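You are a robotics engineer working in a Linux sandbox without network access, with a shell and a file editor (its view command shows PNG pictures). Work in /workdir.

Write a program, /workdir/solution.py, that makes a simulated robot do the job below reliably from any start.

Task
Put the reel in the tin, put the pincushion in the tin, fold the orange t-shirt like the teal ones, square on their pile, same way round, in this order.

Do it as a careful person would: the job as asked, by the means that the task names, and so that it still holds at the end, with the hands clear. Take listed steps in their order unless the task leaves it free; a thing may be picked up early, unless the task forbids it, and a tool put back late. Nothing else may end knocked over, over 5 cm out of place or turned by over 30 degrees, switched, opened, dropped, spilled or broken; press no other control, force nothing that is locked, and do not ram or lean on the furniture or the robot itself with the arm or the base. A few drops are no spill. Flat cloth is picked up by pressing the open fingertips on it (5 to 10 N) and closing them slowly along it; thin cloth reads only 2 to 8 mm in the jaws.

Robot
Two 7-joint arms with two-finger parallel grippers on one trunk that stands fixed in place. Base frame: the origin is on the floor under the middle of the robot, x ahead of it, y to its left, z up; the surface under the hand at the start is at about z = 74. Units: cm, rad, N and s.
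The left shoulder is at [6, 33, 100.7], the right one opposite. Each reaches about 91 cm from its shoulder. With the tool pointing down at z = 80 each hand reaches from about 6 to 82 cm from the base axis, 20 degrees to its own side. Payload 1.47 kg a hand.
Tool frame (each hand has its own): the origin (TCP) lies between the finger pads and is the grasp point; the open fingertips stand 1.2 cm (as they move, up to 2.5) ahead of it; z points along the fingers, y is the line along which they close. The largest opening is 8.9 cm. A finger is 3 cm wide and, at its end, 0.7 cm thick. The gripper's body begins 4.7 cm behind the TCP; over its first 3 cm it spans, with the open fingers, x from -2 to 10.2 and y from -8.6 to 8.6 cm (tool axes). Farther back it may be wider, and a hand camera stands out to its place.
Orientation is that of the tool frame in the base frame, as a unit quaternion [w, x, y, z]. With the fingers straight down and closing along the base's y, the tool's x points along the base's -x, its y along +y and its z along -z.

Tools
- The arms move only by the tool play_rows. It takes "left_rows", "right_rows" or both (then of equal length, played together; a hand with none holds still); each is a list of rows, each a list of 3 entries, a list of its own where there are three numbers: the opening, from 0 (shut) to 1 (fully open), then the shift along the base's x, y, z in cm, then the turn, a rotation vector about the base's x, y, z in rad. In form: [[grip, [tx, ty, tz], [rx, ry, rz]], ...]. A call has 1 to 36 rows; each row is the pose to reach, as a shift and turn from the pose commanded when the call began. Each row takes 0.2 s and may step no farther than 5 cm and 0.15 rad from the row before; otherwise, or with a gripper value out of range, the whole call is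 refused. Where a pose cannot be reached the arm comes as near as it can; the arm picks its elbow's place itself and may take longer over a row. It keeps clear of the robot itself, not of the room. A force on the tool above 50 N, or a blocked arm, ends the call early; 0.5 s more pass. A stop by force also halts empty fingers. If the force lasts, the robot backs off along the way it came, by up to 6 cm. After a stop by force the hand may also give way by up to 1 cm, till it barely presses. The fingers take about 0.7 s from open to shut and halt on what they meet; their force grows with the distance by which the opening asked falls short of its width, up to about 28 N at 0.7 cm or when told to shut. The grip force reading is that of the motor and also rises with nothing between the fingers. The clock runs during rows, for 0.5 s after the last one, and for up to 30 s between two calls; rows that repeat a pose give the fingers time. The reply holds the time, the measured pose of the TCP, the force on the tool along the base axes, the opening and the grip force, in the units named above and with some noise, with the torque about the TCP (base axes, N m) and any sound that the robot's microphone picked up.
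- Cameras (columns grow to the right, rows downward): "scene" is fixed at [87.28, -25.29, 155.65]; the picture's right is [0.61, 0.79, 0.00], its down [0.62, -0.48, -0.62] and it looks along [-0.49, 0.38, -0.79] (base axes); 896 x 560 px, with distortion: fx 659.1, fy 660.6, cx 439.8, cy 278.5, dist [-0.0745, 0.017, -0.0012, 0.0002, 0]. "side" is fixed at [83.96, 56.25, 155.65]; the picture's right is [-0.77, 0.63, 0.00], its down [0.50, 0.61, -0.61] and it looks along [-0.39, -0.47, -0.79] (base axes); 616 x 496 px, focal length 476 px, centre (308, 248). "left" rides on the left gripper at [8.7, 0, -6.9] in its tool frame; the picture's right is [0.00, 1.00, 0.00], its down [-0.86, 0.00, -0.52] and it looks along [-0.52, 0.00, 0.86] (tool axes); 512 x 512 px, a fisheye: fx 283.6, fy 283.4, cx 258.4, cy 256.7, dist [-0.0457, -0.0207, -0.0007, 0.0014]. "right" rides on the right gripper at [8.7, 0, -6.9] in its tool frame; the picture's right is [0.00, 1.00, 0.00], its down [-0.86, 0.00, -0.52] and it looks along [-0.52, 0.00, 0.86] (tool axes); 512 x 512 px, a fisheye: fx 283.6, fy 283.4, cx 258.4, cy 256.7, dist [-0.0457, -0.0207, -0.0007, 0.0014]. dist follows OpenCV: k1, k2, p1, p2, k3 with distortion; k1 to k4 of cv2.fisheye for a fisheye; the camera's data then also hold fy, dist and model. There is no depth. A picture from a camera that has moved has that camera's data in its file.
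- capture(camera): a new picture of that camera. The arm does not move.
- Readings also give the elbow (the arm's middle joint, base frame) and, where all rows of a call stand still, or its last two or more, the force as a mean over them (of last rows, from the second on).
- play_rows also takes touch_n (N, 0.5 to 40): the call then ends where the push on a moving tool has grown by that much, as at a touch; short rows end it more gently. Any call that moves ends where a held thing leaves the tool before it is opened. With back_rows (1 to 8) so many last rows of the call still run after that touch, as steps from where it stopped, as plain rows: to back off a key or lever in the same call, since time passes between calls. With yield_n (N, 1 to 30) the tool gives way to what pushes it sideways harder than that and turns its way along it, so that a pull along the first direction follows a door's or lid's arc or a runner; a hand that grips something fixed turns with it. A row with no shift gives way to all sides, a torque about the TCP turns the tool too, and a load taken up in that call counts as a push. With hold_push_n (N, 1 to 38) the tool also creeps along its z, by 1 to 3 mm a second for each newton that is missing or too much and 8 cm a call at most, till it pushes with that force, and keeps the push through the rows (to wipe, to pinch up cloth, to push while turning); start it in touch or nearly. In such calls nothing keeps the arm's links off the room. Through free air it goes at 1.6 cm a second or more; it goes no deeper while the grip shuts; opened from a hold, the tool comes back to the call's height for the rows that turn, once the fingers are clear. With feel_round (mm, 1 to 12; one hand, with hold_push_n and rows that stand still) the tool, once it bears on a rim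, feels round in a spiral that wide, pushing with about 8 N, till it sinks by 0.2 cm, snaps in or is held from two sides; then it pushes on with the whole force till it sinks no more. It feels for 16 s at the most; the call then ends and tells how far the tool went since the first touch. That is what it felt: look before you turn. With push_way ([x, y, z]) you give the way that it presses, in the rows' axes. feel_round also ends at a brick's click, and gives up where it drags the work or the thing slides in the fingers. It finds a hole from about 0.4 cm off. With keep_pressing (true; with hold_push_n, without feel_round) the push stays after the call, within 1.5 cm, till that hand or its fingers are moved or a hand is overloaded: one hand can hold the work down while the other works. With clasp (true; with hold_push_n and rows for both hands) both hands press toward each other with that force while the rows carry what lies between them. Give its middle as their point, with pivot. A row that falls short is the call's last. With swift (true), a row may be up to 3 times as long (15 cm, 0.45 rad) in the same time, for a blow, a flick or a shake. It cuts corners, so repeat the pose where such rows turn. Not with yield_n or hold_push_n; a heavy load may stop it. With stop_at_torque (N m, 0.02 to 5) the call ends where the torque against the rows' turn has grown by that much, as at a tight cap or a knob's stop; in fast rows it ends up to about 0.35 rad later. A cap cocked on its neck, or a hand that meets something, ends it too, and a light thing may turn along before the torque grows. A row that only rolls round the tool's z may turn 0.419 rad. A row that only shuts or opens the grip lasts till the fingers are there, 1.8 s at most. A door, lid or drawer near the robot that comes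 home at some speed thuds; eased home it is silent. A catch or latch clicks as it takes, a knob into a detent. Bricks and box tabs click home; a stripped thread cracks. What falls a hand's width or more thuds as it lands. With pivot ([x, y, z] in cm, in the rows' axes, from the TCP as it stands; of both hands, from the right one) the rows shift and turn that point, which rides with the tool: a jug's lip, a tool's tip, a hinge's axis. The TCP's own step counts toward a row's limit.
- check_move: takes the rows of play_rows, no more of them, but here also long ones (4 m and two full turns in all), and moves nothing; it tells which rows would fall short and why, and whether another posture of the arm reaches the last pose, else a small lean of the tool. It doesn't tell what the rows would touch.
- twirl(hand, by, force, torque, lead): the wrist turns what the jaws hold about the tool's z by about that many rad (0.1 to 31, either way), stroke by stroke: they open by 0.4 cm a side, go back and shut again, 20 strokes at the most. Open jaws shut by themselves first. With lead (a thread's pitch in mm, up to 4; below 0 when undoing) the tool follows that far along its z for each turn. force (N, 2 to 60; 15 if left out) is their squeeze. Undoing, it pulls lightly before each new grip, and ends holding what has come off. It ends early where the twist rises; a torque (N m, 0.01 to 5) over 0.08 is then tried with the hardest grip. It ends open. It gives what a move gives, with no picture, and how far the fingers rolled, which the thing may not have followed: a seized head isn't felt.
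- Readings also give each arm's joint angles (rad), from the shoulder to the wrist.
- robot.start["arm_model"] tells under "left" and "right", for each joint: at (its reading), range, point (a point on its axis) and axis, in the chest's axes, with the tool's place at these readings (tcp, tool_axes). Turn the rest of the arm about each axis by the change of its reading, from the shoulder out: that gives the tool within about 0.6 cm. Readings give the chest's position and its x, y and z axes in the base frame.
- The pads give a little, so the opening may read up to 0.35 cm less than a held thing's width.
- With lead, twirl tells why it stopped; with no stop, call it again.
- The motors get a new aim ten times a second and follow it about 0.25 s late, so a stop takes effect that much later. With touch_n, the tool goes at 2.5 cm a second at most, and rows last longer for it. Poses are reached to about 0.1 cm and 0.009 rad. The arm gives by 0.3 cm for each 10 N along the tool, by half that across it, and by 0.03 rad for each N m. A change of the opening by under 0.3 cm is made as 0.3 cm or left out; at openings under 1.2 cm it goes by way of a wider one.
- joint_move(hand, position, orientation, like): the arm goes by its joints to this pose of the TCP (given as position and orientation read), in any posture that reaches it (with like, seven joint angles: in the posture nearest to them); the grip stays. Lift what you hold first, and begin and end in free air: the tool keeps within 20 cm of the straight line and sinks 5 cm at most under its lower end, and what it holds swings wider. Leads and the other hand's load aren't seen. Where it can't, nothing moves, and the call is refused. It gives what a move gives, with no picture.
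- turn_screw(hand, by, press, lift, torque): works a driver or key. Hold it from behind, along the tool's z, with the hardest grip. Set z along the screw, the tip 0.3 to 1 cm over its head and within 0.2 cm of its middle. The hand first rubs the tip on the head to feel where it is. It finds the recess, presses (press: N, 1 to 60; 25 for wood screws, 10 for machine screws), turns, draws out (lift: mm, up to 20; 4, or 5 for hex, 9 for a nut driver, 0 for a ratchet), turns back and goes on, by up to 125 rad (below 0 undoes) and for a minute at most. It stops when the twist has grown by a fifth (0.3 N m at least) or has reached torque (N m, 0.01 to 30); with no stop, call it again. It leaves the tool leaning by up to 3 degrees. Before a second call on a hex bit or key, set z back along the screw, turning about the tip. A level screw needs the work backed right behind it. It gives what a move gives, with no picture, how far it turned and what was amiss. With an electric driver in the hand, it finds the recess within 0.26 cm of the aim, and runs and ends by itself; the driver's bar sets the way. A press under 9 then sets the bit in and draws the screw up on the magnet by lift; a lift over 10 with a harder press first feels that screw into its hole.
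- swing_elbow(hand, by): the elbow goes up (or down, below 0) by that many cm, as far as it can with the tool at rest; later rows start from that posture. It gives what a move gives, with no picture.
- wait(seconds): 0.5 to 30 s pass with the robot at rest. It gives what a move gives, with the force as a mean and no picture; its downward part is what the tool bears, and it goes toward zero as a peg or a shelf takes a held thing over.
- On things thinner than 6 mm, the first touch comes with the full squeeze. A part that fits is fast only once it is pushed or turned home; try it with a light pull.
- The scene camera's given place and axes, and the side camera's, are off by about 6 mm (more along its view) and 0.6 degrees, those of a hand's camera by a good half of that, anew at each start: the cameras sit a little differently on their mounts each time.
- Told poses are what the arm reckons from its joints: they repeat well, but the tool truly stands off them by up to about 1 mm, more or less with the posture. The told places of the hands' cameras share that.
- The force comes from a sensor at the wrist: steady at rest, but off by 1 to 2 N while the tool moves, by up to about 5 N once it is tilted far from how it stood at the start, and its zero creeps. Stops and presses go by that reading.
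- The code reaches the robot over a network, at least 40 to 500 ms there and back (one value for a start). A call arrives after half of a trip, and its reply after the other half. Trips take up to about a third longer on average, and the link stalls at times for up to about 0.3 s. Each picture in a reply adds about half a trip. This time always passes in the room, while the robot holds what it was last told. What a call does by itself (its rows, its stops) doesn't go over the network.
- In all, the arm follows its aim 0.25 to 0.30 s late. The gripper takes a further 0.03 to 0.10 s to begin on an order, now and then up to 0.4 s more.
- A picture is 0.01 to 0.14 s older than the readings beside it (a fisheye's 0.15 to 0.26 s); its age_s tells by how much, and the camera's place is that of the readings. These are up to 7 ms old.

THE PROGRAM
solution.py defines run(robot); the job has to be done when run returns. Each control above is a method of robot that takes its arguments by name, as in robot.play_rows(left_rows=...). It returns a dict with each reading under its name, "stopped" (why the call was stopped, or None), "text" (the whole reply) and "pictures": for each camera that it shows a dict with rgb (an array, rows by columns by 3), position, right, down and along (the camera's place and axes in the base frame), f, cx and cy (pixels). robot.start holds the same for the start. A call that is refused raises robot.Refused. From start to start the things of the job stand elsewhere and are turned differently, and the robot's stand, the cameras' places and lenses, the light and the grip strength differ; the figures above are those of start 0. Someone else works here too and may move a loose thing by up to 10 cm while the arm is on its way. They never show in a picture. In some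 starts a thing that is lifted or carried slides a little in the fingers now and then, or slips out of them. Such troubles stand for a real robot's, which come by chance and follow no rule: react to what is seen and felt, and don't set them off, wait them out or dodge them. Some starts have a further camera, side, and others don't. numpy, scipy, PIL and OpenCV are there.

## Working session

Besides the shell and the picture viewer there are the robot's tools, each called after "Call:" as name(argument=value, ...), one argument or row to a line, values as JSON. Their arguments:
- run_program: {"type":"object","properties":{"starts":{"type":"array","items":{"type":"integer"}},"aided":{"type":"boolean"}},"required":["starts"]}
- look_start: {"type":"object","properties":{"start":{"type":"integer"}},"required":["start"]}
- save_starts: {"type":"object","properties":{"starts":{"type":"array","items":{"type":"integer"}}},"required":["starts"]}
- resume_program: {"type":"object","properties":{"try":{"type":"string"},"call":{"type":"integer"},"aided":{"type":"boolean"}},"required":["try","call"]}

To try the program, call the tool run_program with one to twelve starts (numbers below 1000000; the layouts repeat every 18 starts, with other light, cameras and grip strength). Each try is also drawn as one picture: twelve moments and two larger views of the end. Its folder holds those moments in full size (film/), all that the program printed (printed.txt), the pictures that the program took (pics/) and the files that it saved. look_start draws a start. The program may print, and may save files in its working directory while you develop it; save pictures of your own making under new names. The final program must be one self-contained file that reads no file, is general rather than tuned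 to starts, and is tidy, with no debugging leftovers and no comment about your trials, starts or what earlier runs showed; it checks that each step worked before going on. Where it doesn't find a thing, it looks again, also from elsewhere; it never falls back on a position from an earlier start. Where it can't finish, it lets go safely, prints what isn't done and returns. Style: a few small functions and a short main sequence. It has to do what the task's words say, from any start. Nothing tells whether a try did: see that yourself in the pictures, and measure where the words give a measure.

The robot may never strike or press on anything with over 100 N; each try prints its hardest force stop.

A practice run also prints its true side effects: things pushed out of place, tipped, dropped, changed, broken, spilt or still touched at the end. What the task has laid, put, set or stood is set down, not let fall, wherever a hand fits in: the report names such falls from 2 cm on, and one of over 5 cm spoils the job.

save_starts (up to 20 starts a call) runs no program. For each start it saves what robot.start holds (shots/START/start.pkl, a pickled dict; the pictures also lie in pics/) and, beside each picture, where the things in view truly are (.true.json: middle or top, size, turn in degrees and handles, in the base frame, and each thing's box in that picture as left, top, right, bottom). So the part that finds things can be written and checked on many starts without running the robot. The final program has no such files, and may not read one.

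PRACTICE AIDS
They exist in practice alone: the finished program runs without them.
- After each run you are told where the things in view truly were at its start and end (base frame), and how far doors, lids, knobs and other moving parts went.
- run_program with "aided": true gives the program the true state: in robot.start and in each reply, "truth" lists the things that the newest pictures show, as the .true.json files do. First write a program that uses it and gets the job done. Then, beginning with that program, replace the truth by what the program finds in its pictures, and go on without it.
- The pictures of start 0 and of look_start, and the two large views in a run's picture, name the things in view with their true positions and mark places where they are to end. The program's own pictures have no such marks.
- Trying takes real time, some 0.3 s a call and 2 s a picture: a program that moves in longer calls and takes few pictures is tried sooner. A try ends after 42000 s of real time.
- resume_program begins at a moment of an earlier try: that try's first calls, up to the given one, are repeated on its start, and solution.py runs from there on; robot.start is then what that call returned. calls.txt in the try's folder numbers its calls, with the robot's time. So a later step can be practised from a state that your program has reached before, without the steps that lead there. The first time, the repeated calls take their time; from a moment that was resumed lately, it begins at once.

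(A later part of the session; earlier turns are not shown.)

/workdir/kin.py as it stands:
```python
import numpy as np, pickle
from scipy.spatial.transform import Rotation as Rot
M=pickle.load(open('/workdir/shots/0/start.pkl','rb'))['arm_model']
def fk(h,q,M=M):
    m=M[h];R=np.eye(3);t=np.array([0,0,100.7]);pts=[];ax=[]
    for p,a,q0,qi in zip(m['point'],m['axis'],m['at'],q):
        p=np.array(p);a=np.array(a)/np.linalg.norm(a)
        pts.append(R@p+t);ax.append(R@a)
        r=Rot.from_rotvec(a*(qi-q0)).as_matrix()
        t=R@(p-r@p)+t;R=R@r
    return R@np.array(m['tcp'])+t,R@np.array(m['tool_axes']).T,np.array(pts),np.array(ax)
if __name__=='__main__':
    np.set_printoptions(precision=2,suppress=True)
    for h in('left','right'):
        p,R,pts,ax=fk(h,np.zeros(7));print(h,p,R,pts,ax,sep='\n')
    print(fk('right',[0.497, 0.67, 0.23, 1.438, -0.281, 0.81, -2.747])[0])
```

```bash
cd /workdir && cat src/c_tin.py src/d_shape.py
```

```text
# ---------------------------------------------------------------- looking round

def overlook(hand, target, height):
    """A pose from which the hand's camera sees the target from about that far above."""
    way = outward(hand, target)
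    for tilt in range(8, 71, 2):
        z, sight = lean(way, tilt), lean(way, tilt - 8)
        eye = at(target, TABLE) - sight * height
        p = eye - 8.7 * wrist_axes(hand, eye, z)[:, 0] + 6.9 * z
        p += way * max(0, 44 - gap(p, SHOULDER[hand]))
        if np.linalg.norm(wrist(hand, p, z)) < REACH:
            break
    return p, rolled(hand, p, z, 0)


class Scene:
    """What is known of the table and where the things were last seen."""

    def __init__(self, rig):
        self.rig, self.last, self.picture = rig, {}, None
        pictures = [dict(rig.state['pictures'][h], jaws=rig.opening(h)) for h in HANDS]
        for hand in HANDS:
            rig.unwind(hand, np.array([48., 27. * SIDE[hand], 108.]), 24)
        pictures = [rig.picture(h) for h in HANDS] + pictures
        self.table = Table(pictures)
        for name in SEEN_AT:
            self.last[name] = next(filter(None, (see(name, p, self.table) for p in pictures)), None)

    def view(self, target, height, hand=None):
        """A picture of the target from above, taken by the given hand or else the nearer one."""
        hand = hand or nearest_hand(target)
        self.rig.reach({hand: overlook(hand, target, height)})
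        self.picture = self.rig.picture(hand)
        return self.picture

    def find(self, name, hand=None):
        """Look closely at a thing where it was last seen; if it isn't there, search the table."""
        height = 40 if name in ('pile', 'shirt') else 30
        hands = [hand] if hand else HANDS
        lookouts = [(h, SHOULDER[h] + far * np.array([np.cos(a), np.sin(a), 0]))
                    for far in (60, 76) for a in (0, -.8, .6) for h in hands if a * SIDE[h] < .5 or h == 'right']
        for lookout in [None] + lookouts:
            if lookout:
                self.last[name] = see(name, self.view(lookout[1], 46, lookout[0]), self.table) or self.last[name]
            for _ in range(3):
                guess = self.last[name]
                if guess is None:
                    break
                self.last[name] = thing = see(name, self.view(guess.middle, height, hand), self.table, guess.middle)
                if thing and gap(thing.middle, guess.middle) < 5:
                    return thing
        raise Failed(f'the {name} was not found')


# ---------------------------------------------------------------- reel and pincushion

WIDTH = {'reel': 3., 'pincushion': 4.2}


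def standing(p, turn, clearance):
    """The TCP's place when the pads' ends are at p and the fingertips clear the table by so much."""
    z = turn.apply(UP)
    return at(p - 1.2 * z, TABLE + clearance - TIPS * z[2] + 1.5 * np.hypot(z[0], z[1]))


def tilt_of(turn):
    return np.degrees(np.arccos(np.clip(-turn.apply(UP)[2], -1, 1)))


def grips(name, thing, hand, picture):
    """Ways to take a thing as (orientation, width), those with free room and little lean first."""
    view = Map(picture, thing.middle, 9, .2)
    clutter = (view.saturation > .35) & (thing.distance(view.points) > .8)
    if name == 'reel':
        ways = [(across(thing.way), 3., 0), (thing.way, 4.4, 12)]
    else:
        ways = [(Rot.from_rotvec(UP * a).apply(across(outward(hand, thing.middle))), 4.2, 5 * abs(a))
                for a in np.linspace(-1.5, 1.5, 9)]
    rated = []
    for closing, width, dislike in ways:
        turn = upright(hand, at(thing.middle, TABLE + 6), closing)
        if turn is not None:
            fingers = Thing(thing.middle, closing, width + 5, 3.6).distance(view.points) < 0
            rated.append((dislike + tilt_of(turn) + 8 * view.area(clutter & fingers), turn, width))
    return [r[1:] for r in sorted(rated, key=lambda r: r[0])]


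def holds(rig, hand, width):
    return abs(rig.opening(hand) - width) < 1.6


def pick(rig, scene, name, hand):
    """Take the reel or the pincushion; returns its width in the jaws and the tool's lean, or None."""
    thing = scene.find(name, hand)
    ways = grips(name, thing, hand, rig.picture(hand))
    if not ways:
        return None
    turn, width = ways[0]
    p = standing(thing.middle, turn, .4)
    rig.reach({hand: (p + 7 * UP, turn, width + 2.2)})
    again = see(name, rig.picture(hand), scene.table, thing.middle)
    if again and gap(again.middle, thing.middle) > 1.5:
        scene.last[name] = again
        return None
    rig.move({hand: (p, turn, None)}, step=2, touch_n=6)
    if rig.place(hand)[2] < p[2] + .8:
        rig.move({hand: (None, None, 0, 2)})
    if rig.jaws[hand] or not holds(rig, hand, width):
        rig.move({hand: [(None, None, width + 2.2), (p + 10 * UP, None, None)]})
        return None
    rig.move({hand: (p + 10 * UP, None, None)}, step=2.5)
    return width, tilt_of(turn)


def set_down(rig, hand, spot, turn, floor, width):
    """Lower what the hand holds until it stands on the floor at spot, let go and rise."""
    p = standing(spot, turn, floor + .4)
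    rig.reach({hand: (p + 8 * UP, turn)})
    if holds(rig, hand, width):
        rig.move({hand: (p + 3.5 * UP, turn, None)}, step=2.5)
        rig.move({hand: (p - .3 * UP, turn, None)}, step=1, touch_n=3)
        rig.move({hand: [(None, None, width + 1.4, 3), (p + 10 * UP, None, None)]}, step=2.5)
    rig.move({hand: (None, None, OPEN)})


def free_spot(scene, hand):
    """A clear place on the table that both hands reach, for passing a thing on."""
    spots = np.array([scene.table.spot(s, d) for s in range(-50, 51, 2) for d in range(6, 30, 2)])
    room = np.min([t.distance(spots) for t in scene.last.values() if t], axis=0)
    far = [max(gap(p, SHOULDER[OTHER[hand]]), gap(p, SHOULDER[hand])) for p in spots]
    return spots[np.argmin(far + 10 * np.maximum(7 - room, 0))]


def slot(scene, name, tin):
    """The place in the tin for a thing: in the half that the other thing leaves free."""
    other = scene.last['reel' if name == 'pincushion' else 'pincushion']
    inside = other and tin.distance(other.middle) < 0
    halves = [tin.middle + sign * 2.9 * tin.way for sign in (1, -1)]
    return max(halves, key=lambda p: gap(p, other.middle) if inside else -np.linalg.norm(p[:2]))


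def put_in_tin(rig, scene, name):
    for _ in range(8):
        tin = scene.find('tin')
        thing = scene.find(name)
        if tin.distance(thing.middle) < -1:
            return
        hand = nearest_hand(thing.middle, tin.middle)
        passing = max(gap(t.middle, SHOULDER[hand]) for t in (thing, tin)) > 78
        hand = nearest_hand(thing.middle) if passing else hand
        passing = passing and hand != nearest_hand(tin.middle)
        held = pick(rig, scene, name, hand)
        if not held:
            rig.move({hand: (None, None, OPEN)})
            continue
        width, tilt = held
        if passing:
            spot = free_spot(scene, hand)
            closings, floor = [across(outward(hand, spot))], 0
        else:
            tin = scene.find('tin', hand)
            spot, closings, floor = slot(scene, name, tin), [across(tin.way), tin.way], .4
        turns = [upright(hand, at(spot, TABLE + 8), c, tilt) for c in closings]
        turn = min((t for t in turns if t is not None), key=lambda t: tilt_of(t) // 12)
        set_down(rig, hand, spot, turn, floor, width)
        scene.last[name] = Thing(spot, tin.way, 4, 4)
    raise Failed(f'the {name} could not be put in the tin')



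# ---------------------------------------------------------------- the shirt's shape and the room it needs

# halves of outlines, as (how far from the hem, how far from the middle line)
FLAT = np.array([(0, 16), (25.5, 16), (24.5, 20), (31.5, 25), (38.5, 14.5), (43, 7), (41, 4), (40.5, 0)])
LANE = np.array([(-1, 18), (21, 18), (23, 19.5), (30, 25.5), (37, 25.5), (45, 12)])    # what a lay sweeps
WIDE_LANE = np.array([(-1, 18), (8, 18), (10, 23.5), (30, 25.5), (45, 25.5)])          # with the hem landing aside
STRIP = np.array([(-1, 11), (47, 11)])                                                 # with the sides folded in
HEM_DEPTH = 40.     # how far from the table's edge the hem lies for folding


class Frame:
    """A place on the table with a direction; for the shirt, the middle of its hem and the way to its collar."""

    def __init__(self, origin, way):
        self.origin, self.way, self.left = at(origin, TABLE), level(way), across(way)

    def spot(self, along, side=0):
        return self.origin + along * self.way + side * self.left

    def local(self, points):
        return (points - self.origin) @ np.array([self.way, self.left]).T

    def moved(self, along):
        return Frame(self.spot(along), self.way)

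    def reversed(self):
        return Frame(self.origin, -self.way)

    def toward(self, other, share):
        return Frame(self.origin + (other.origin - self.origin) * share, turned(self.way, angle(self.way, other.way) * share))


def outside(half, points):
    """How far points (along, side) lie outside the outline that has the given half."""
    outline = np.concatenate([half, half[::-1] * (1, -1)]).astype('f4')
    return -np.array([cv2.pointPolygonTest(outline, (float(a), float(b)), True) for a, b in points])


def fit(half, rim, frame):
    """The frame near the given one in which the outline fits the rim's points best."""
    def moved(x):
        way = turned(frame.way, 3 * x[2])
        return Frame(frame.spot(20) + at(x, 0) - 20 * way, way)

    x = np.ones(3) * .1
    for scale in (2., .5):
        x = least_squares(lambda x: outside(half, moved(x - 10).local(rim)), x + 10, loss='cauchy', f_scale=scale,
                          diff_step=.01, max_nfev=15).x - 10
    return moved(x)


def rectangle(cloth, way):
    """The rectangle that fits the cloth's hull, with its direction near the given one."""
    frame = Frame(cloth.mean(0), way)
    hull = cv2.convexHull(frame.local(cloth).astype('f4'))[:, 0]
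    edges = (np.roll(hull, -1, 0) - hull) @ [1, 1j]
    frame = Frame(frame.origin, turned(way, np.angle(np.abs(edges) @ np.exp(4j * np.angle(edges)), deg=True) / 4))
    m = cv2.moments(cv2.convexHull(frame.local(cloth).astype('f4')))
    return Thing(frame.spot(m['m10'] / m['m00'], m['m01'] / m['m00']), frame.way,
                 np.sqrt(12 * m['mu20'] / m['m00']), np.sqrt(12 * m['mu02'] / m['m00']))


def extent(frame, cloth, direction, offset, band=.8):
    """How far the cloth reaches along a direction from the frame's origin, on the line at offset to its left."""
    q = Frame(frame.origin, direction).local(cloth)
    return q[np.abs(q[:, 1] - offset) < band, 0].max(initial=-np.inf)


def look_at_shirt(scene, target, hand=None, height=48, lift=.4):
    """Points of the cloth that lies on the table, and of its free rim."""
    view = Map(scene.view(target, height, hand), at(target, TABLE + lift), 44, .2)
    depth = scene.table.depth(view.points)
    mask = see_shirt(view, (depth > -3) & (depth < 66) & (scene.last['tin'].distance(view.points) > 0))
    if mask is None:
        raise Failed('the shirt is not where it was laid')
    scene.last['shirt'] = view.box(mask)
    rim = mask & ~ndimage.binary_erosion(mask) & ndimage.binary_erosion(view.seen, iterations=3) & (depth > 1)
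    return view.points[mask], view.points[rim][::3]


def room(frame, half, thing):
    return outside(half, frame.local(thing.outline())).min()


def radius(p):
    return min(gap(p, SHOULDER[hand]) for hand in HANDS)


def stretch(frame, along, apart):
    """How far the farther hand is from its shoulder when both hold the shirt so far from its hem and so far apart."""
    return max(gap(frame.spot(along, -SIDE[hand] * apart / 2), SHOULDER[hand]) for hand in HANDS)


def shortfall(lane):
    """By how much the two hands fall short of laying the hem at the lane's end."""
    return next((short for short in range(30) if stretch(lane, 2 + short, 26) < 85.5), 30)


def choose_lanes(scene):
    """Where the shirt is first laid, hem away from the robot, and where it is then laid flat for folding.

    Both are the same unless one hand hardly reaches onto the table; then the second runs along the table's edge.
    """
    table, tin, pile = scene.table, scene.last['tin'], scene.last['pile']

    def cost(frame, effort):
        return 9 * max(2 - room(frame, LANE, pile), 0) + .25 * max(1 - room(frame, WIDE_LANE, tin), 0) + effort

    start = pile.middle @ table.left
    first = min((Frame(table.spot(start + s, HEM_DEPTH), -table.inward) for s in range(15, 60)),
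                key=lambda f: cost(f, .3 * stretch(f, 2, 26) + 3 * max(stretch(f, 20, 44) - 86, 0)))
    if shortfall(first) < 14:
        return first, first
    way = -table.left * SIDE[OTHER[nearest_hand(first.origin)]]
    return first, min((Frame(table.spot(start + s, d), way) for s in range(45, 75) for d in range(20, 27)),
                      key=lambda f: cost(f, 3 * max(stretch(f, 2, 26) - 82, stretch(f, 38, 26) - 87, 0) - table.depth(f.origin)))


def slide_tin(rig, scene, goal):
    """Take the tin by its rim and slide it to the goal."""
    tin = scene.last['tin']
    hand, shift = nearest_hand(tin.middle, goal), at(goal - tin.middle, 0)
    walls = [(tin.middle + sign * (size / 2 - .4) * normal, normal, dislike) for sign in (1, -1)
             for normal, size, dislike in ((across(tin.way), tin.width, 0), (tin.way, tin.length, 25))]
    rated = []
    for p, normal, dislike in walls:
        turn = upright(hand, at(max(p, p + shift, key=lambda p: gap(p, SHOULDER[hand])), TABLE + 8), normal)
        if turn is not None:
            rated.append((dislike + tilt_of(turn), tips_at(p, turn, 1.5), turn))
    if not rated:
        return
    _, p, turn = min(rated, key=lambda r: r[0])
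    rig.reach({hand: (p + 7 * UP, turn, 2.6)})
    rig.move({hand: (p + 3 * UP, None, None)})
    rig.move({hand: (p, None, None)}, step=1.5, touch_n=6)
    if rig.place(hand)[2] < p[2] + .8:
        rig.move({hand: [(None, None, 0), (p + shift, None, None), (None, None, 2.6)]}, step=1.5)
    rig.move({hand: (rig.place(hand) + 8 * UP, None, None)}, step=2.5)
    tin.middle = tin.middle + shift


def clear_lanes(rig, scene, first, lane):
    """Slide the tin out of the shirt's way if it is in it."""
    def clearance(shift):
        moved = Thing(tin.middle + shift, tin.way, tin.length, tin.width)
        return min(room(first, WIDE_LANE, moved), room(lane, LANE, moved))

    for _ in range(3):
        tin = scene.find('tin')
        if clearance(0) > 0:
            return
        shifts = [scene.table.left * s + scene.table.inward * d for s in range(22) for d in range(0, 17, 2)]
        slide_tin(rig, scene, tin.middle + min(shifts, key=lambda s: np.linalg.norm(s) + 9 * max(1.2 - clearance(s), 0)
                                               + max(radius(tin.middle + s) - 74, 0)))


def return_tin(rig, scene, home):
    for _ in range(4):
        if gap(scene.find('tin').middle, home) < 1.5:
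            return
        slide_tin(rig, scene, home)
    raise Failed('the tin is not back in its place')
```

```bash
cd /workdir && cat src/e_air.py src/f_fold.py src/g_pile.py src/z_main.py
```

```text
# ---------------------------------------------------------------- holding cloth

def has_cloth(rig, *hands):
    return all(.1 < rig.opening(hand) < 1.8 for hand in hands)


def pinch(rig, grips, depth, scoop=0):
    """Gather an edge of the cloth with one or both hands; grips gives each (edge point, inward way, camera's side).

    The inner finger pins the cloth so far from its edge while the outer one, lower by the scoop, sweeps up to it.
    """
    width, starts, ends = depth + 1.9, {}, {}
    for hand, (edge, inward, camera) in grips.items():
        p, turn, _ = touching(hand, edge + depth * inward, -.05, camera, scoop * np.sign(across(camera) @ inward))
        ends[hand] = p + UP * width / 2 * abs(turn.apply([0, 1, 0])[2])
        starts[hand] = ends[hand] - inward * width / 2, turn
    rig.reach({hand: (p + 5 * UP, turn, width) for hand, (p, turn) in starts.items()})
    free = {hand: rig.force(hand)[2] for hand in grips}
    rig.move({hand: (p, None, None, 3) for hand, (p, _) in starts.items()})
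    closing = {}
    for hand, (p, _) in starts.items():
        z = rig.place(hand)[2] - np.clip((7 - rig.force(hand)[2] + free[hand]) / 22, -.6, .4)
        closing[hand] = [(at(p, z), None, None), (at(ends[hand], z), None, 0, 3)]
    rig.move(closing)
    if not has_cloth(rig, *grips):
        let_go(rig, {hand: -inward * 2 for hand, (_, inward, _) in grips.items()})
        return False
    return True


def let_go(rig, sweeps, width=3.2):
    """Open the hands, sweep each along its vector so that the gathered edge lies down, and rise."""
    ways = {}
    for hand, sweep in sweeps.items():
        p = rig.place(hand) + UP * width / 2 * abs(rig.turn(hand).apply([0, 1, 0])[2])
        ways[hand] = [(p, None, width), (p + sweep, None, None, 1 + int(np.linalg.norm(sweep) / 2)), (p + sweep + 9 * UP, None, None)]
    rig.move(ways, step=3.6)


def spread(frame, span, cameras, path):
    """Waypoints for both hands, span apart across the frame, from (along, clearance) pairs."""
    return {hand: [carrying(hand, frame.spot(along, SIDE[hand] * span / 2), clearance, cameras[hand])
                   for along, clearance in path] for hand in HANDS}


# ---------------------------------------------------------------- opening the shirt by its sleeves

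HANG = np.array([59., 17., 131.])     # where the left hand holds the shirt up
HANG_WAY = np.array([-.47, .88, 0.])  # where the held tip points then, so that the other sleeve hangs toward the right hand


def find_flap(scene, toward=None):
    """The flap that sticks out farthest from the heap, or toward a given side: its middle and the way it points."""
    heap = scene.find('shirt')
    view = Map(scene.picture, at(heap.middle, TABLE + 1), 36, .2)
    mask = see_shirt(view, scene.table.covers(view.points))
    cloth, blunt = view.points[mask], view.points[view.morph(mask, cv2.MORPH_OPEN, 5 if toward is None else 2.5)]
    tip = blunt[(np.linalg.norm(blunt - cloth.mean(0), axis=1) if toward is None else blunt @ toward).argmax()]
    flap = cloth[np.linalg.norm(cloth - tip, axis=1) < 6].mean(0)
    return flap, level(unit(tip - flap) + unit(tip - cloth.mean(0)))


def take_flap(rig, p, way):
    """Grip a flap across, with the left hand if it can; returns the hand and whether the tip is on the camera's side."""
    rated = []
    for hand, side, twist in product(HANDS, (1, -1), (0, 15, -15, 30, -30)):
        camera = side * turned(way, twist)
        turn = squared(hand, at(p, TABLE + 6), camera, beside(hand, p, across(camera)))
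        if turn is not None:
            strain = tilt_of(turn) + max(abs(roll_of(hand, p, turn)) - 125, 0) + 20 * (side != SIDE[hand])
            rated.append((strain + .8 * abs(twist) + 55 * (hand == 'right'), hand, side, turn))
    if not rated:
        raise Failed('the shirt is out of reach')
    _, hand, side, turn = min(rated, key=lambda r: r[0])
    slant = turn.apply(UP) @ way
    low = tips_at(p + way * (.7 + 2 * max(slant, 0)), turn, .3 - .3 * abs(slant))
    rig.reach({hand: (low + 6 * UP, turn, 5.6)})
    rig.move({hand: [(low, None, None, 3), (None, None, 0)]})
    return hand, side


def rise(rig, hand):
    """A waypoint that lifts the shirt off the table."""
    here = rig.place(hand)
    return carrying(hand, here - 6 * outward(hand, here), 38, rig.turn(hand).apply([1, 0, 0]) + 1e-3 * outward(hand, here))


def pass_flap(rig, scene, lane, side):
    """Lay the flap that the right hand holds within the left hand's reach, pointing to the table's edge."""
    inward, spot = scene.table.inward, lane.spot(HEM_DEPTH - 8)
    camera = -side * inward
    rig.move({'right': [rise(rig, 'right'), carrying('right', spot + 30 * inward, 42, camera),
                        carrying('right', spot + 5 * inward, 8, camera), carrying('right', spot, .5, camera),
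                        (None, None, 5.), carrying('right', spot, 9, camera)]})
    scene.last['shirt'] = Thing(spot + 14 * inward, inward, 36, 18)


def take_sleeve(rig, scene, lane, toward):
    """Get the heap's outermost flap into the left hand; returns whether its tip is on the camera's side."""
    for _ in range(5):
        hand, side = take_flap(rig, *find_flap(scene, toward))
        if not has_cloth(rig, hand):
            let_go(rig, {hand: 0 * UP}, 5.6)
        elif hand == 'left':
            return side
        else:
            pass_flap(rig, scene, lane, side)
            toward = -scene.table.inward
    raise Failed('the shirt could not be picked up')


def side_look(target, z, back, tilt=58, jaws=OPEN):
    """The right hand's pose at height z that points at the target from so far away."""
    p = at(target - back * outward('right', target), z)
    return p, rolled('right', p, lean(outward('right', p), tilt), 0), jaws


def lowest_ray(picture, top, ahead):
    """The line of sight to the hanging shirt that dips most steeply in the direction ahead, or None."""
    view = Map(picture, top - 42 * UP, 28, .15, rows=-UP, columns=across(ahead))
    found = view.blobs(view.morph(view.colour('orange'), cv2.MORPH_OPEN, .6), 8)
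    if not found:
        return None
    cloth = view.points[found[0]]
    low = cloth[cloth[:, 2] < cloth[:, 2].min() + .4]
    return unit(low[np.linalg.norm(low - low[low[:, 2].argmin()], axis=1) < 4].mean(0) - picture['position'])


def lowest_tip(rig, top):
    """The lowest tip of the shirt that hangs from top, from two looks of the right hand side by side; or None."""
    ahead, eyes, rays = turned(outward('right', top), -15), [], []
    p, turn, _ = side_look(top, 92, 14)
    for shift in (-7, 7):
        rig.move({'right': [(p + shift * across(ahead), turn, OPEN), (None, None, None)]})
        picture = rig.picture('right')
        eyes.append(np.array(picture['position']))
        rays.append(lowest_ray(picture, top, ahead))
        if rays[-1] is None:
            return None
    far = np.linalg.lstsq(np.stack([rays[0], -rays[1]], 1), eyes[1] - eyes[0], rcond=None)[0]
    a, b = (eye + f * ray for eye, f, ray in zip(eyes, far, rays))
    return (a + b) / 2 if np.linalg.norm(a - b) < 2.5 and gap(a, top) < 15 and a[2] > TABLE + 6 else None


def take_other_sleeve(rig, side):
    """Hold the shirt up with the left hand and grip its lowest tip with the right one."""
    top = HANG - 8 * HANG_WAY - 4 * outward('left', HANG)
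    turn = squared('left', HANG, side * HANG_WAY, outward('left', HANG))
    rig.move({'left': [rise(rig, 'left'), (HANG, turn, None), (None, None, None, 2)],
              'right': [(None, None, OPEN), side_look(top - 7 * across(outward('right', top)), 92, 17)]})
    for attempt in range(4):
        if not has_cloth(rig, 'left'):
            break
        tip = lowest_tip(rig, top)
        if tip is not None:
            z = tip[2] + 2 + .6 * attempt
            rig.move({'right': [side_look(tip, z + 1.5, 8, 70, 5.), side_look(tip, z, -.3, 71, 5.), (None, None, 0)]}, step=4)
            if has_cloth(rig, *HANDS):
                return True
            rig.move({'right': [(None, None, 5.), side_look(tip, z, 9, 68)]})
    return False


def open_by_sleeves(rig, scene, lane, toward):
    """Take the shirt by both sleeves and lay it down with its hem flat and away from the robot."""
    table, side = scene.table, take_sleeve(rig, scene, lane, toward)
    if not take_other_sleeve(rig, side):
        rig.move({'right': rig.rest('right')})
        put_down(rig, scene)
        return False
    span = np.linalg.norm(np.subtract(*[rig.place(h) + 1.5 * rig.turn(h).apply(UP) for h in HANDS])) + 3
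    frame = Frame(lane.spot(HEM_DEPTH, 2.5), table.inward)
    far = next((d for d in range(31, 0, -1) if stretch(frame.moved(d).reversed(), 0, span) < 88), 0)
    near = np.clip(far - 26, -3, 4)
    rig.move(spread(frame, span, {'left': side * table.left, 'right': table.left},
                    [(far, 37), (far, 28), (near, 14), (near / 2 + 4, 10), (9, 1.5)]), step=4.2)
    let_go(rig, {hand: table.left * SIDE[hand] for hand in HANDS}, 3.5)
    return True


# ---------------------------------------------------------------- laying it flat by its hem

def hem_corners(cloth, rim, ahead):
    """The ends of the cloth's straight far edge, for the left and the right hand; None if it is no hem."""
    def on_edge(way):
        return np.sum(rim @ way > (cloth @ way).max() - 1.2)

    frame = Frame(cloth.mean(0), max((turned(ahead, a) for a in range(-36, 37, 2)), key=on_edge))
    q = frame.local(cloth)
    far = q[q[:, 0] > q[:, 0].max() - 3.]
    sides = np.sort(far[:, 1])
    run = max(np.split(sides, np.flatnonzero(np.diff(sides) > 1) + 1), key=np.ptp)
    if not 22 < np.ptp(run) < 37:
        return None
    return {hand: frame.spot(extent(frame, cloth, frame.way, end - 2.5 * SIDE[hand]), end)
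            for hand, end in (('left', run[-1]), ('right', run[0]))}


def lay_by_hem(rig, corners, now, lane):
    """Lift the shirt by the corners of its hem, so that it hangs open, and lay it collar first in the lane."""
    hem = Frame((corners['left'] + corners['right']) / 2, -across(corners['left'] - corners['right']))
    if not pinch(rig, {h: (corners[h] - 2 * hem.way, -SIDE[h] * hem.left, hem.way) for h in HANDS}, 2.8):
        return False
    span = min(gap(*corners.values()) - 3.6, 26.4)
    lifted, start = now.moved(38).reversed(), lane.moved(38 + shortfall(lane)).reversed()
    ways = spread(hem, span, dict.fromkeys(HANDS, hem.way), [(-4, 10)])
    for frame in (lifted.toward(start, share) for share in np.linspace(0, 1, 4)):
        for hand, way in spread(frame, span, dict.fromkeys(HANDS, frame.way), [(0, 46)]).items():
            ways[hand] += way
    rig.move(ways, step=4.6)
    rig.move(spread(start, span, dict.fromkeys(HANDS, start.way), [(0, 39), (30, 4), (36, .8)]), step=4)
    let_go(rig, dict.fromkeys(HANDS, 0 * UP), 4.4)
    return True


def slide(rig, here, there):
    """Press the open fingertips on the cloth at one frame's origin and slide it along to the other frame."""
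    hand = nearest_hand(here.origin, there.origin)
    far = max(here, there, key=lambda frame: gap(frame.origin, SHOULDER[hand]))
    camera = angle(far.way, outward(hand, far.origin))

    def pose(frame, clearance):
        p, turn, _ = touching(hand, frame.origin, clearance, turned(frame.way, camera))
        return p + 1.2 * turn.apply(UP), turn, OPEN

    rig.reach({hand: pose(here, 6)})
    free = rig.force(hand)[2]
    rig.move({hand: pose(here, 2)})
    low = pose(here, 0)[0]
    rig.move({hand: (low - .6 * UP, None, None)}, step=.5, touch_n=3)
    clearance = rig.place(hand)[2] - low[2] - (5.5 - rig.force(hand)[2] + free) / 22
    count = 2 + int(gap(here.origin, there.origin) / 6 + abs(angle(here.way, there.way)) / 25)
    rig.move({hand: [pose(here.toward(there, share), clearance) for share in np.linspace(0, 1, count)]}, step=2)
    rig.move({hand: (rig.place(hand) + 6 * UP, None, None)})


def lies_flat(scene, frame, cloth, rim):
    """Whether the shirt lies face down with its body smooth and its shoulders out."""
    q = frame.local(rim)
    body = np.abs(outside(FLAT, q[q[:, 0] < 22]))
    view = Map(scene.picture, frame.spot(24), 14, .3)
    shoulders = [extent(frame, cloth, frame.way, side, 2) for side in (-6, 6)]
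    out = all(along > 39 or scene.table.depth(frame.spot(along, side)) < 1 for along, side in zip(shoulders, (-6, 6)))
    return len(body) > 60 and np.percentile(body, 85) < 2 and out and view.area(view.colour('yellow')) < 10


def lay_out(rig, scene, first, lane):
    """Bring the shirt from its heap to lie flat and face down in the lane; returns its frame and its points."""
    now, toward, laid = None, None, False
    for _ in range(8):
        if now is None:
            now = first if open_by_sleeves(rig, scene, first, toward) else None
            toward, laid = scene.table.left, False
            continue
        cloth, rim = look_at_shirt(scene, now.spot(24), height=48 if laid else 40)
        if laid:
            frame = fit(FLAT, rim, lane.moved(shortfall(lane)))
            if lies_flat(scene, frame, cloth, rim):
                break
        corners = hem_corners(cloth, rim, -now.way)
        if corners is None:
            now = None
        elif lay_by_hem(rig, corners, now, lane):
            now, laid = lane, True
    else:
        raise Failed('the shirt could not be laid out flat')
    short = lane.local(frame.origin)[0]
    if short > 2.5:
        slide(rig, frame.moved(4), frame.moved(3 - short))
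        cloth, rim = look_at_shirt(scene, lane.spot(24))
        frame = fit(FLAT, rim, frame.moved(-short))
    return frame, cloth


# ---------------------------------------------------------------- folding

SLEEVE_GRIP, SLEEVE_DRAW, SLEEVE_OVER = 4., 2., 0.
CREASE = 9.2        # how far from the middle line the sides are folded


def half_widths(frame, cloth, sign, stations):
    return np.array([extent(frame, cloth, sign * frame.left, -sign * along) for along in stations])


def fold_side(rig, table, frame, cloth, sign):
    """Turn one side of the shirt in by its sleeve; drawing it toward the collar brings the hem's corner along."""
    stations, inward, depth = np.arange(24, 37, .5), -sign * frame.left, 3.
    widths = half_widths(frame, cloth, sign, stations)
    along = min(stations[np.argmax(widths > min(19, widths.max() - 1))] + SLEEVE_GRIP, stations[widths.argmax()])
    edge = frame.spot(along, sign * np.interp(along, stations, widths))
    if table.inward @ inward > .5:
        edge = edge + inward * max(3.2 - table.depth(edge), 0)
    start = edge + depth * inward
    end = edge + inward * (2 * (abs(frame.local(edge)[1]) - CREASE) - depth - 1.3) + SLEEVE_DRAW * frame.way
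    hand = handiest(start, end)
    camera = beside(hand, (start + end) / 2, inward)
    if not pinch(rig, {hand: (edge, inward, camera)}, depth):
        return
    way = []
    for turn in np.radians([35, 70, 105, 140, 180]):
        share = (1 - np.cos(turn)) / 2
        p = start + (end + SLEEVE_OVER * inward - start) * share
        way.append(touching(hand, p, .36 * gap(start, end) * np.sin(turn) + 1.8 * share, camera))
    if SLEEVE_OVER:
        way.append(touching(hand, end, 1.8, camera))
    rig.move({hand: way}, step=3.6)
    let_go(rig, {hand: 3.5 * inward})


def see_strip(scene, frame):
    """The frame and the points of the shirt with its sides folded in."""
    cloth, _ = look_at_shirt(scene, frame.spot(24), height=46, lift=.7)
    box = rectangle(cloth, frame.way)
    middle = Frame(box.middle, box.way)
    return middle.moved(-extent(middle, cloth, -box.way, 0, 2)), cloth


def fold_sides(rig, scene, frame, cloth):
    """Fold both sides in; returns the frame and the points of the strip."""
    signs = -1, 1
    for _ in range(3):
        for sign in signs:
            fold_side(rig, scene.table, frame, cloth, sign)
        strip, cloth = see_strip(scene, frame)
        signs = [sign for sign in (-1, 1) if half_widths(frame, cloth, sign, range(24, 37)).max() > CREASE + 5]
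        if not signs:
            return strip, cloth
    raise Failed('the sides of the shirt are not folded in')


def pull_in(frame):
    """How far the strip must be drawn toward its collar so that both hands reach its hem."""
    return next((pull for pull in range(4, 22) if stretch(frame, pull - 3, 13.6) < 84), 22)


def folding_cost(scene, frame):
    """How far a place of the strip falls short of letting both hands fold it."""
    pull = pull_in(frame)
    overhang = -min(scene.table.depth(frame.spot(along, side)) for along in (0, 46) for side in (-9, 9))
    crowding = 1 - min(room(frame.moved(min(pull - 5, 0)), STRIP, scene.last[name]) for name in ('tin', 'pile'))
    reaches = stretch(frame, pull - 3, 13.6) - 84, stretch(frame, 41, 13.6) - 80, stretch(frame, 39 + pull, 13.6) - 84
    return sum(max(excess, 0) for excess in (overhang, crowding, *reaches))


def place_strip(rig, scene, frame, cloth, lane):
    """Slide the strip to where its shoulders lie on the table and both hands can fold it."""
    for _ in range(3):
        if folding_cost(scene, frame) < .5:
            break
        goal = min((Frame(frame.spot(along, side), lane.way) for along in range(-14, 15) for side in range(-18, 19, 2)),
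                   key=lambda f: 9 * max(folding_cost(scene, Frame(f.origin - 1.5 * scene.table.inward, f.way)), folding_cost(scene, f))
                   + .3 * gap(f.origin, frame.origin) + .2 * pull_in(f))
        if gap(goal.origin, frame.origin) < 1.5:
            break
        slide(rig, frame.moved(18), goal.moved(18))
        frame, cloth = see_strip(scene, goal)
    return frame, cloth


def fold_across(rig, frame, cloth):
    """Bring the shoulders over onto the hem; returns the frame of the folded shirt, pointing to its collar, or None."""
    pull, depth, ahead = pull_in(frame), 3., -frame.way
    tops = {hand: extent(frame, cloth, frame.way, -6.8 * SIDE[hand]) for hand in HANDS}
    paths, cameras = {}, {}
    for hand, top in tops.items():
        start = frame.spot(top - depth, -6.8 * SIDE[hand])
        back = start - (pull - 2.5) * ahead
        end = frame.spot(pull + np.mean([*tops.values()]) - top + depth - 2.2, -6.8 * SIDE[hand])
        paths[hand] = [(start, 2), (back, 9), (back + .25 * (end - back), 13), (back + .7 * (end - back), 9), (end, 2.6)]
        outer = -SIDE[hand] * frame.left
        cameras[hand] = outer if all(abs(angle(outward(hand, p), outer)) < 156 for p in (back, end)) else -outer
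    if not pinch(rig, {hand: (paths[hand][0][0] - depth * ahead, ahead, cameras[hand]) for hand in HANDS}, depth, 6):
        return None
    rig.move({hand: [carrying(hand, p, clearance, cameras[hand]) for p, clearance in paths[hand]] for hand in HANDS}, step=3.2)
    let_go(rig, dict.fromkeys(HANDS, 4 * ahead - .6 * UP))
    return Frame(frame.spot(pull + 11), ahead)


def see_bundle(scene, frame, hand=None):
    """The frame at the middle of the folded shirt, its rectangle and its points."""
    cloth, _ = look_at_shirt(scene, frame.origin, hand, 38, 1.2)
    box = rectangle(cloth, frame.way)
    return Frame(box.middle, box.way), box, cloth


def fold(rig, scene, frame, cloth, lane):
    """Fold the flat shirt; returns the frame at the middle of the bundle."""
    frame, cloth = fold_sides(rig, scene, frame, cloth)
    for _ in range(3):
        frame, cloth = place_strip(rig, scene, frame, cloth, lane)
        bundle = fold_across(rig, frame, cloth)
        if bundle:
            return bundle
        frame, cloth = see_strip(scene, frame)
    raise Failed('the shoulders of the shirt could not be gripped')


# ---------------------------------------------------------------- onto the pile

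PILE_HEIGHT = 4.2
RUN_UP = 29.        # how far the folded shirt is drawn from beside the pile
TRAIL = 6.          # a shirt drawn by its right edge follows like a trailer with its axle so far left of its middle
DRAW_LIFT, DRAW_EXTRA, DRAW_GRIP, DRAW_SCOOP = 11.3, 2.3, 3.3, 15


def run_up(scene, pile):
    """The frame on the pile's left from which the folded shirt is drawn onto it: parallel, unless there is no room."""
    for turn in sorted(range(-24, 25, 3), key=abs):
        way = turned(pile.way, turn)
        frame = Frame(pile.spot(0, TRAIL) + RUN_UP * turned(pile.left, turn / 2) - TRAIL * across(way), way)
        outline = Thing(frame.origin, way, 22, 19).outline()
        if scene.table.depth(outline).min() > -4 and scene.last['tin'].distance(outline).min() > 0 and radius(frame.origin) < 83:
            return frame
    return Frame(pile.spot(0, RUN_UP), pile.way)


def trailing(here, there, share):
    """The frame of a shirt that is drawn by its right edge, at a share of its way."""
    ends = [frame.spot(0, TRAIL) for frame in (here, there)]
    path = CubicHermiteSpline([0, 1], ends, [-frame.left * gap(*ends) for frame in (here, there)])
    way = across(path(share, 1))
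    return Frame(path(share) - TRAIL * across(way), way)


def draw_onto_pile(rig, frame, cloth, pile):
    """Lift the folded shirt's right edge and draw it over the pile, so that little of its weight slides on it."""
    grip = extent(frame, cloth, -frame.left, 0, 1.5) - DRAW_GRIP
    if not pinch(rig, {'right': (frame.spot(0, -grip - DRAW_GRIP), frame.left, frame.way)}, DRAW_GRIP, DRAW_SCOOP):
        return False
    goal = Frame(pile.spot(0, -DRAW_EXTRA), pile.way)
    length, way = gap(frame.origin, goal.origin), []
    for far, clearance in [(2.5, 5), (8, DRAW_LIFT - .8), (14, DRAW_LIFT), (21, DRAW_LIFT), (length - 3.2, DRAW_LIFT),
                           (length - 1, PILE_HEIGHT + 4.3), (length, PILE_HEIGHT + 1.2)]:
        now = trailing(frame, goal, far / length)
        way.append(touching('right', now.spot(0, -grip), clearance, now.way, 15))
    rig.move({'right': way}, step=2.8)
    let_go(rig, {'right': -4 * pile.left + .3 * UP})
    return True


def put_on_pile(rig, scene, frame):
    for attempt in range(7):
        frame, box, cloth = see_bundle(scene, frame, 'right' if attempt else None)
        if box.length > 30 or box.width > 27:
            raise Failed('the shirt did not stay folded')
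        pile = see('pile', scene.picture, scene.table, scene.last['pile'].middle) or scene.find('pile')
        scene.last['pile'], pile = pile, Frame(pile.middle, pile.way)
        goal = run_up(scene, pile)
        if attempt < 4 and (gap(frame.origin, goal.origin) > 2.5 or abs(angle(frame.way, goal.way)) > 7):
            slide(rig, frame, goal)
            frame = goal
        elif draw_onto_pile(rig, frame, cloth, pile):
            return pile
    raise Failed('the folded shirt could not be put on the pile')


def check_pile(scene, pile):
    cloth, _ = look_at_shirt(scene, pile.origin, 'right', 42, PILE_HEIGHT + 1.2)
    return rectangle(cloth, pile.way)


# ---------------------------------------------------------------- the job

def put_down(rig, scene):
    """Lower whatever the hands hold onto the table, open them and lift them clear."""
    for hand in HANDS:
        if not rig.jaws[hand] and rig.opening(hand) > .1:
            camera = rig.turn(hand).apply([1, 0, 0]) + 1e-3 * outward(hand, rig.place(hand))
            spot = free_spot(scene, hand) if rig.place(hand)[2] > TABLE + 14 else rig.place(hand)
            rig.move({hand: [carrying(hand, spot, height, camera) for height in (max(rig.place(hand)[2] - TABLE, 9), 9)]})
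            rig.move({hand: carrying(hand, spot, .5, camera)}, step=1.5, touch_n=4)
            let_go(rig, {hand: 0 * UP}, 6)


def fold_shirt(rig, scene):
    scene.find('pile')
    first, lane = choose_lanes(scene)
    home = scene.find('tin').middle
    try:
        clear_lanes(rig, scene, first, lane)
        frame, cloth = lay_out(rig, scene, first, lane)
        pile = put_on_pile(rig, scene, fold(rig, scene, frame, cloth, lane))
        check_pile(scene, pile)
    finally:
        put_down(rig, scene)
        return_tin(rig, scene, home)


def run(robot):
    rig, scene = Rig(robot), None
    to_do = ['put the reel in the tin', 'put the pincushion in the tin', 'fold the shirt onto the pile']
    try:
        scene = Scene(rig)
        for name in ('reel', 'pincushion'):
            put_in_tin(rig, scene, name)
            to_do.pop(0)
        fold_shirt(rig, scene)
    except (Failed, robot.Refused) as trouble:
        print(f"Not done: {', '.join(to_do)} ({trouble}).")
        if scene:
            put_down(rig, scene)
    rig.move({hand: rig.rest(hand) for hand in HANDS})
```

```bash
cd /workdir && cat dry.py fake.py src/dbg.py which.py; ls old runs
```

```text
import sys,os,pickle,numpy as np
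sys.path.insert(0,'/workdir');os.makedirs('/tmp/dry',exist_ok=True);os.chdir('/tmp/dry')
from fake import Fake
import json,glob
L=pickle.load(open('/workdir/layouts.pkl','rb'))
src=open('/workdir/solution.py').read()
for i in map(int,sys.argv[1:]):
    G={};exec(compile(src,'solution.py','exec'),G);o=L[i];R=Fake(i)
    tb=G['Table'].__new__(G['Table']);tb.inward=o['inward'];tb.near=o['near'];tb.left=G['across'](tb.inward);G['Table']=lambda p:tb
    things={n:G['Thing'](*o[n]) for n in('tin','pile')};G['put_in_tin']=lambda *a:None
    sh=[t for f in glob.glob(f'/workdir/shots/{i}/pics/*.true.json') for t in json.load(open(f))['things'] if t['name'].startswith('orange')][0]
    things['shirt']=G['Thing'](np.array(sh['centre']),tb.inward,20,20)
    def find(s,n,hand=None): s.last.update(things);s.view(things[n].middle,40,hand);return things[n]
    G['Scene'].find=find;G['see']=lambda *a,**k:None
    st=G['slide_tin']
    def slide(rig,scene,goal): st(rig,scene,goal);print('slide',(goal-things['tin'].middle).round(1));things['tin'].middle=goal
    G['slide_tin']=slide
    def ff(scene,toward=None):
        if toward is not None: return S['lane'].spot(34,0),toward
        scene.find('shirt');s=np.array(sh['own_corners'][3]);w=G['level'](s-sh['centre']);return G['at'](s,75)-w*.5,w
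    G['find_flap']=ff
    S={'poly':np.array(sh['corners']),'f':None,'top':None};R.paint=lambda:[(S['poly'],(200,100,40))]
    G['lowest_tip0']=G['lowest_tip']
    def lt(rig,top):
        S['top']=top;S['poly']=[top,top+[-5,8,-30],top+[-1,-1,-39],top+[3,-8,-30]];t=G['lowest_tip0'](rig,top)
        if os.environ.get('V'):print('tip err',(t-S['poly'][2]).round(1))
        return t
    G['lowest_tip']=lt
    la=G['look_at_shirt'];H=G['HALF'];cl=G['choose_lane']
    def choose(scene): S['lane']=cl(scene);return S['lane']
    G['choose_lane']=choose
    def look(scene,target,*a,**k):
        who=sys._getframe(1).f_code.co_name;lane=S['lane'];h=H
        S['f']=G['Frame'](lane.spot(23 if who[:4]=='pull' else 0,.5),lane.way+.03*lane.left)
        if who=='fold_sides' and k: h=np.array([(0,9),(43,9.3),(41,0)])
        if who=='transfer':
            h=np.array([(20,9),(42,9.3),(41,0)])
            if sys._getframe(1).f_locals['V'][4]=='C':h=np.array([(0,9),(22,9.3),(21,0)])
        S['poly']=[S['f'].spot(a,b)+[0,0,.6] for a,b in np.concatenate([h,h[-2::-1]*(1,-1)])];return la(scene,target,*a,**k)
    G['look_at_shirt']=look
    def T(rig):
        f=S['f']
        if f is None:
            t=S['top'] if S['top'] is not None else np.zeros(3);return np.array([t+9,t+[7,-5,-43],t+[-1,-1,-39],G['HANG']]),t
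        return np.array([f.spot(0,-16),f.spot(0,16),f.spot(30,25),f.spot(30,-25)]),f.spot(40,0)
    G['T']=T
    G['run'](R);G['LOG'].flush();print('==',i,'t',round(R.t))
    prev=''
    for l in open('log.txt'):
        if '!!' in l: print(prev[:62],l.strip()[5:170])
        elif l[0]!='#' and 'TEXT' not in l and os.environ.get('V'): print(l.strip())
        prev=l
"""offline stand-in: DLS IK, synthetic pictures of flat polygons"""
import numpy as np, pickle, cv2, copy
from scipy.spatial.transform import Rotation as Rot
import kin
LIM=np.array(kin.M['left']['range'])
def ik(h,q,p,R,iters=12):
    q=np.array(q,float)
    for i in range(iters):
        t,A,pts,ax=kin.fk(h,q)
        e=np.r_[(p-t)/100,.3*Rot.from_matrix(R@A.T).as_rotvec()]
        J=np.r_[np.cross(ax,(t-pts)/100).T,.3*ax.T]
        Ji=J.T@np.linalg.inv(J@J.T+2e-4*np.eye(6))
        g=np.zeros(7);g[2]=-.03*q[2]
        near=np.maximum(q-(LIM[:,1]-.4),0)+np.minimum(q-(LIM[:,0]+.4),0);g-=.3*near
        d=Ji@e+(np.eye(7)-Ji@J)@g
        q=np.clip(q+d*min(1,.25/abs(d).max()),LIM[:,0],LIM[:,1])
        if i>2 and np.linalg.norm(e)<5e-4:break
    t,A,pts,ax=kin.fk(h,q)
    return q,np.linalg.norm(t-p),Rot.from_matrix(R@A.T).magnitude()
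def seg(a,b,c,d):
    s=np.linspace(0,1,9)[:,None];P=a+(b-a)*s;Q=c+(d-c)*s
    return np.linalg.norm(P[:,None]-Q[None],axis=-1).min()
def links(h,q):
    t,A,pts,ax=kin.fk(h,q);w=t-24.7*A[:,2]-7.6*(pts[6]-pts[5]-((pts[6]-pts[5])@A[:,2])*A[:,2])/7.6
    el=pts[3];f=t-24.7*A[:,2]
    return [(pts[1],el,6),(el,pts[5],5),(pts[5],f,5),(f,t-6*A[:,2],5.5),(t-6*A[:,2],t,2.5),(t-7*A[:,2],t-7*A[:,2]+10*A[:,0],2.5)]
class Fake:
    class Refused(Exception):pass
    def __init__(s,i,verbose=True):
        D=pickle.load(open(f'/workdir/shots/{i}/start.pkl','rb'));s.start=D;s.v=verbose
        s.q={h:np.array(D[h+'_joint angles']) for h in('left','right')};s.g={h:1. for h in s.q};s.t=0;s.held=.3;s.paint=None;s.truth=None;s.bad=[]
        s.cmd={h:kin.fk(h,s.q[h])[:2] for h in s.q}
    def read(s,text=''):
        r={'clock':s.t,'stopped':None,'text':text,'truth':s.truth,'pictures':{}}
        for h in s.q:
            t,A,pts,ax=kin.fk(h,s.q[h])
            r.update({h+'_position':t.tolist(),h+'_orientation':np.roll(Rot.from_matrix(A).as_quat(),1).tolist(),h+'_opening':max(s.g[h]*8.88,s.held),h+'_contact_force':[0,0,0],h+'_joint angles':s.q[h].tolist(),h+'_elbow':pts[3].tolist(),h+'_finger_force':0})
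        return r
    def play_rows(s,left_rows=None,right_rows=None,**o):
        rows={h:r for h,r in(('left',left_rows),('right',right_rows)) if r};n=len(next(iter(rows.values())));assert 1<=n<=36 and all(len(r)==n for r in rows.values())
        base=dict(s.cmd);msg=[];Q={h:[] for h in rows};dmin=99;k3=3 if o.get('swift') else 1
        for k in range(n):
            for h,r in rows.items():
                g,d,w=r[k];p=base[h][0]+d;R=Rot.from_rotvec(w).as_matrix()@base[h][1]
                assert np.linalg.norm(p-s.cmd[h][0])<=5.001*k3,'step';assert Rot.from_matrix(R@s.cmd[h][1].T).magnitude()<=.1501*k3,'turn'
                q,ep,er=ik(h,s.q[h],p,R,25);jump=abs(q-s.q[h]).max();s.q[h]=q;s.cmd[h]=(p,R);s.g[h]=g;Q[h].append(q)
                if ep>.5 or er>.04:msg.append(f'{h} short row {k} {ep:.1f} {er:.2f}')
                if jump>.5:msg.append(f'{h} jump {jump:.1f} row {k}')
            A,B=links('left',s.q['left']),links('right',s.q['right'])
            dmin=min(dmin,min(seg(a,b,c,d)-r1-r2 for a,b,r1 in A for c,d,r2 in B))
        s.t+=.2*n+.5
        if msg and __import__('os').environ.get('Q'): print({h:np.round(Q[h],1) for h in Q})
        for h in rows:
            q=np.array(Q[h])
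            if abs(q[:,2]).max()>.8 or q[:,3].max()>2.8 or q[:,5].min()<-1 or abs(q[:,4]).max()>1.5 or abs(q[:,6]).max()>2.7:
                msg.append(f'{h} q3 {abs(q[:,2]).max():.1f} q4 {q[:,3].max():.2f} q5 {abs(q[:,4]).max():.1f} q6 {q[:,5].min():.1f} q7 {abs(q[:,6]).max():.1f}')
        if dmin<4:msg.append(f'arms {dmin:.0f}')
        return s.read('\n'.join('!! '+m for m in msg[:2]+msg[2:][-2:]))
    def joint_move(s,hand,position,orientation,like=None):
        R=Rot.from_quat(np.roll(orientation,-1)).as_matrix();s.q[hand]=ik(hand,like,np.array(position),R,50)[0];s.cmd[hand]=(np.array(position),R);s.t+=3;return s.read()
    def swing_elbow(s,hand,by): s.t+=1;return s.read('!! swing')
    def wait(s,seconds): s.t+=seconds;return s.read()
    def capture(s,camera):
        c=dict(s.start['pictures'][camera])
        if camera in s.q:
            t,A,_,_=kin.fk(camera,s.q[camera]);c.update(position=(t+A@[8.7,0,-6.9]).tolist(),right=(A@[0,1,0]).tolist(),down=(A@[-.857,0,-.515]).tolist(),along=(A@[-.515,0,.857]).tolist())
        im=np.full_like(c['rgb'],70)
        from cam import project
        for P,col in (s.paint() if s.paint else []):
            P=np.array(P,float);P=np.concatenate([np.linspace(a,b,12) for a,b in zip(P,np.roll(P,-1,0))]);u,v=project(c,P);ok=u>-900
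            if ok.sum()>2:cv2.fillPoly(im,[np.stack([u,v],1)[ok].round().astype('i4')],col)
        c['rgb']=im;return {'pictures':{camera:c},'truth':s.truth,'text':''}

import json, time, pickle
LOG = open('log.txt', 'w'); T0 = time.time()
def log(*a): print(*a, file=LOG, flush=True)
_call = Rig.call
def _logged(self, tool, **a):
    import sys
    r = _call(self, tool, **a); self.n = getattr(self, 'n', 0) + 1; L = self.state
    f = sys._getframe(1); who = []
    while f and len(who) < 3 and f.f_code.co_name != '<module>':
        if f.f_code.co_name not in ('move', 'picture', 'reach', 'view'): who.append(f'{f.f_code.co_name}:{f.f_lineno}')
        f = f.f_back
    if tool == 'capture':
        p = r['pictures'][a['camera']]
        meta = {k: (v.tolist() if hasattr(v, 'tolist') else v) for k, v in p.items() if k != 'rgb'}
        meta['jaws'] = L.get(a['camera'] + '_opening'); meta['who'] = who; meta['truth'] = shirt_truth(self)
        name = f"c{self.n:03d}_{a['camera']}"
        json.dump(meta, open(name + '.json', 'w')); cv2.imwrite(name + '.png', p['rgb'][..., ::-1])
        T = meta['truth']
        log(f'#{self.n} pic', name, who[:2], json.dumps([T['own_corners'], T['neck'], T['lies_open'], T['top_z']]) if T and who[-1][:3] not in ('put', 'fin', '__i', 'pic') else '')
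    else:
        hs = [h for h in HANDS if h + '_rows' in a or a.get('hand') == h]
        log(f'#{self.n}', tool[:5], len(a.get('left_rows') or a.get('right_rows') or []), who[:2], 't=%.1f r=%d' % (L['clock'], time.time() - T0),
            *[f"{h[0].upper()}{np.round(self.place(h),1).tolist()} F{np.round(self.force(h),1).tolist()} o={self.opening(h)} e={L[h+'_elbow'][1]:.0f} q={np.round(L[h+'_joint angles'],1).tolist()}".replace(', ', ',') for h in hs])
        extra = [l for l in r['text'].split('\n') if not l.startswith(('left_', 'right_', 'clock', 'chest', 'left joints', 'right joints'))]
        if extra: log('   TEXT', extra)
    return r
Rig.call = _logged
def shirt_truth(rig):
    for t in rig.state.get('truth') or []:
        if t['name'] == 'orange t-shirt': return t
WHICH={(39.74, 23.71, 108.97): 0, (37.83, 26.69, 106.56): 1, (46.1, -4.05, 97.48): 2, (38.13, 52.19, 110.51): 3, (46.26, -1.21, 103.63): 4, (37.47, 27.2, 110.48): 5, (41.91, 19.74, 101.53): 6, (49.62, 30.4, 101.66): 7, (41.04, 49.24, 108.72): 8, (43.5, 15.67, 105.31): 9, (48.36, 41.55, 102.19): 10, (45.52, -8.29, 99.76): 11, (40.27, 22.82, 105.77): 12, (38.64, 42.9, 105.39): 13, (41.6, 48.78, 105.79): 14, (38.33, 25.85, 105.91): 15, (44.21, 13.63, 106.52): 16, (44.2, 29.98, 104.23): 17}
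def which(robot): return min(WHICH.items(), key=lambda kv: np.linalg.norm(np.array(kv[0])-robot.start["left_position"]))[1]
old:
d_air007.py
e_air008.py
e_fold007.py
exp007.py
exp007b.py
exp008.py
exp009.py
exp012.py
exp013.py
src013

runs:
002_start7
003_start7
004_start12
004_start17
004_start7
005_start0
005_start1
005_start10
005_start12
005_start14
005_start15
005_start16
005_start17
005_start5
005_start6
005_start7
005_start9
006_start0
006_start1
006_start12
006_start14
006_start16
006_start17
006_start2
006_start4
006_start5
006_start6
006_start7
006_start9
007_start0
007_start1
007_start11
007_start12
007_start14
007_start15
007_start16
007_start17
007_start2
007_start6
007_start7
007_start9
008_start0
008_start1
008_start11
008_start12
008_start14
008_start15
008_start16
008_start17
008_start5
008_start6
008_start7
008_start9
009_start0
009_start1
009_start11
009_start12
009_start14
009_start15
009_start16
009_start2
009_start4
009_start5
009_start7
009_start8
010_start7
011_start7
012_start7
013_start7
```

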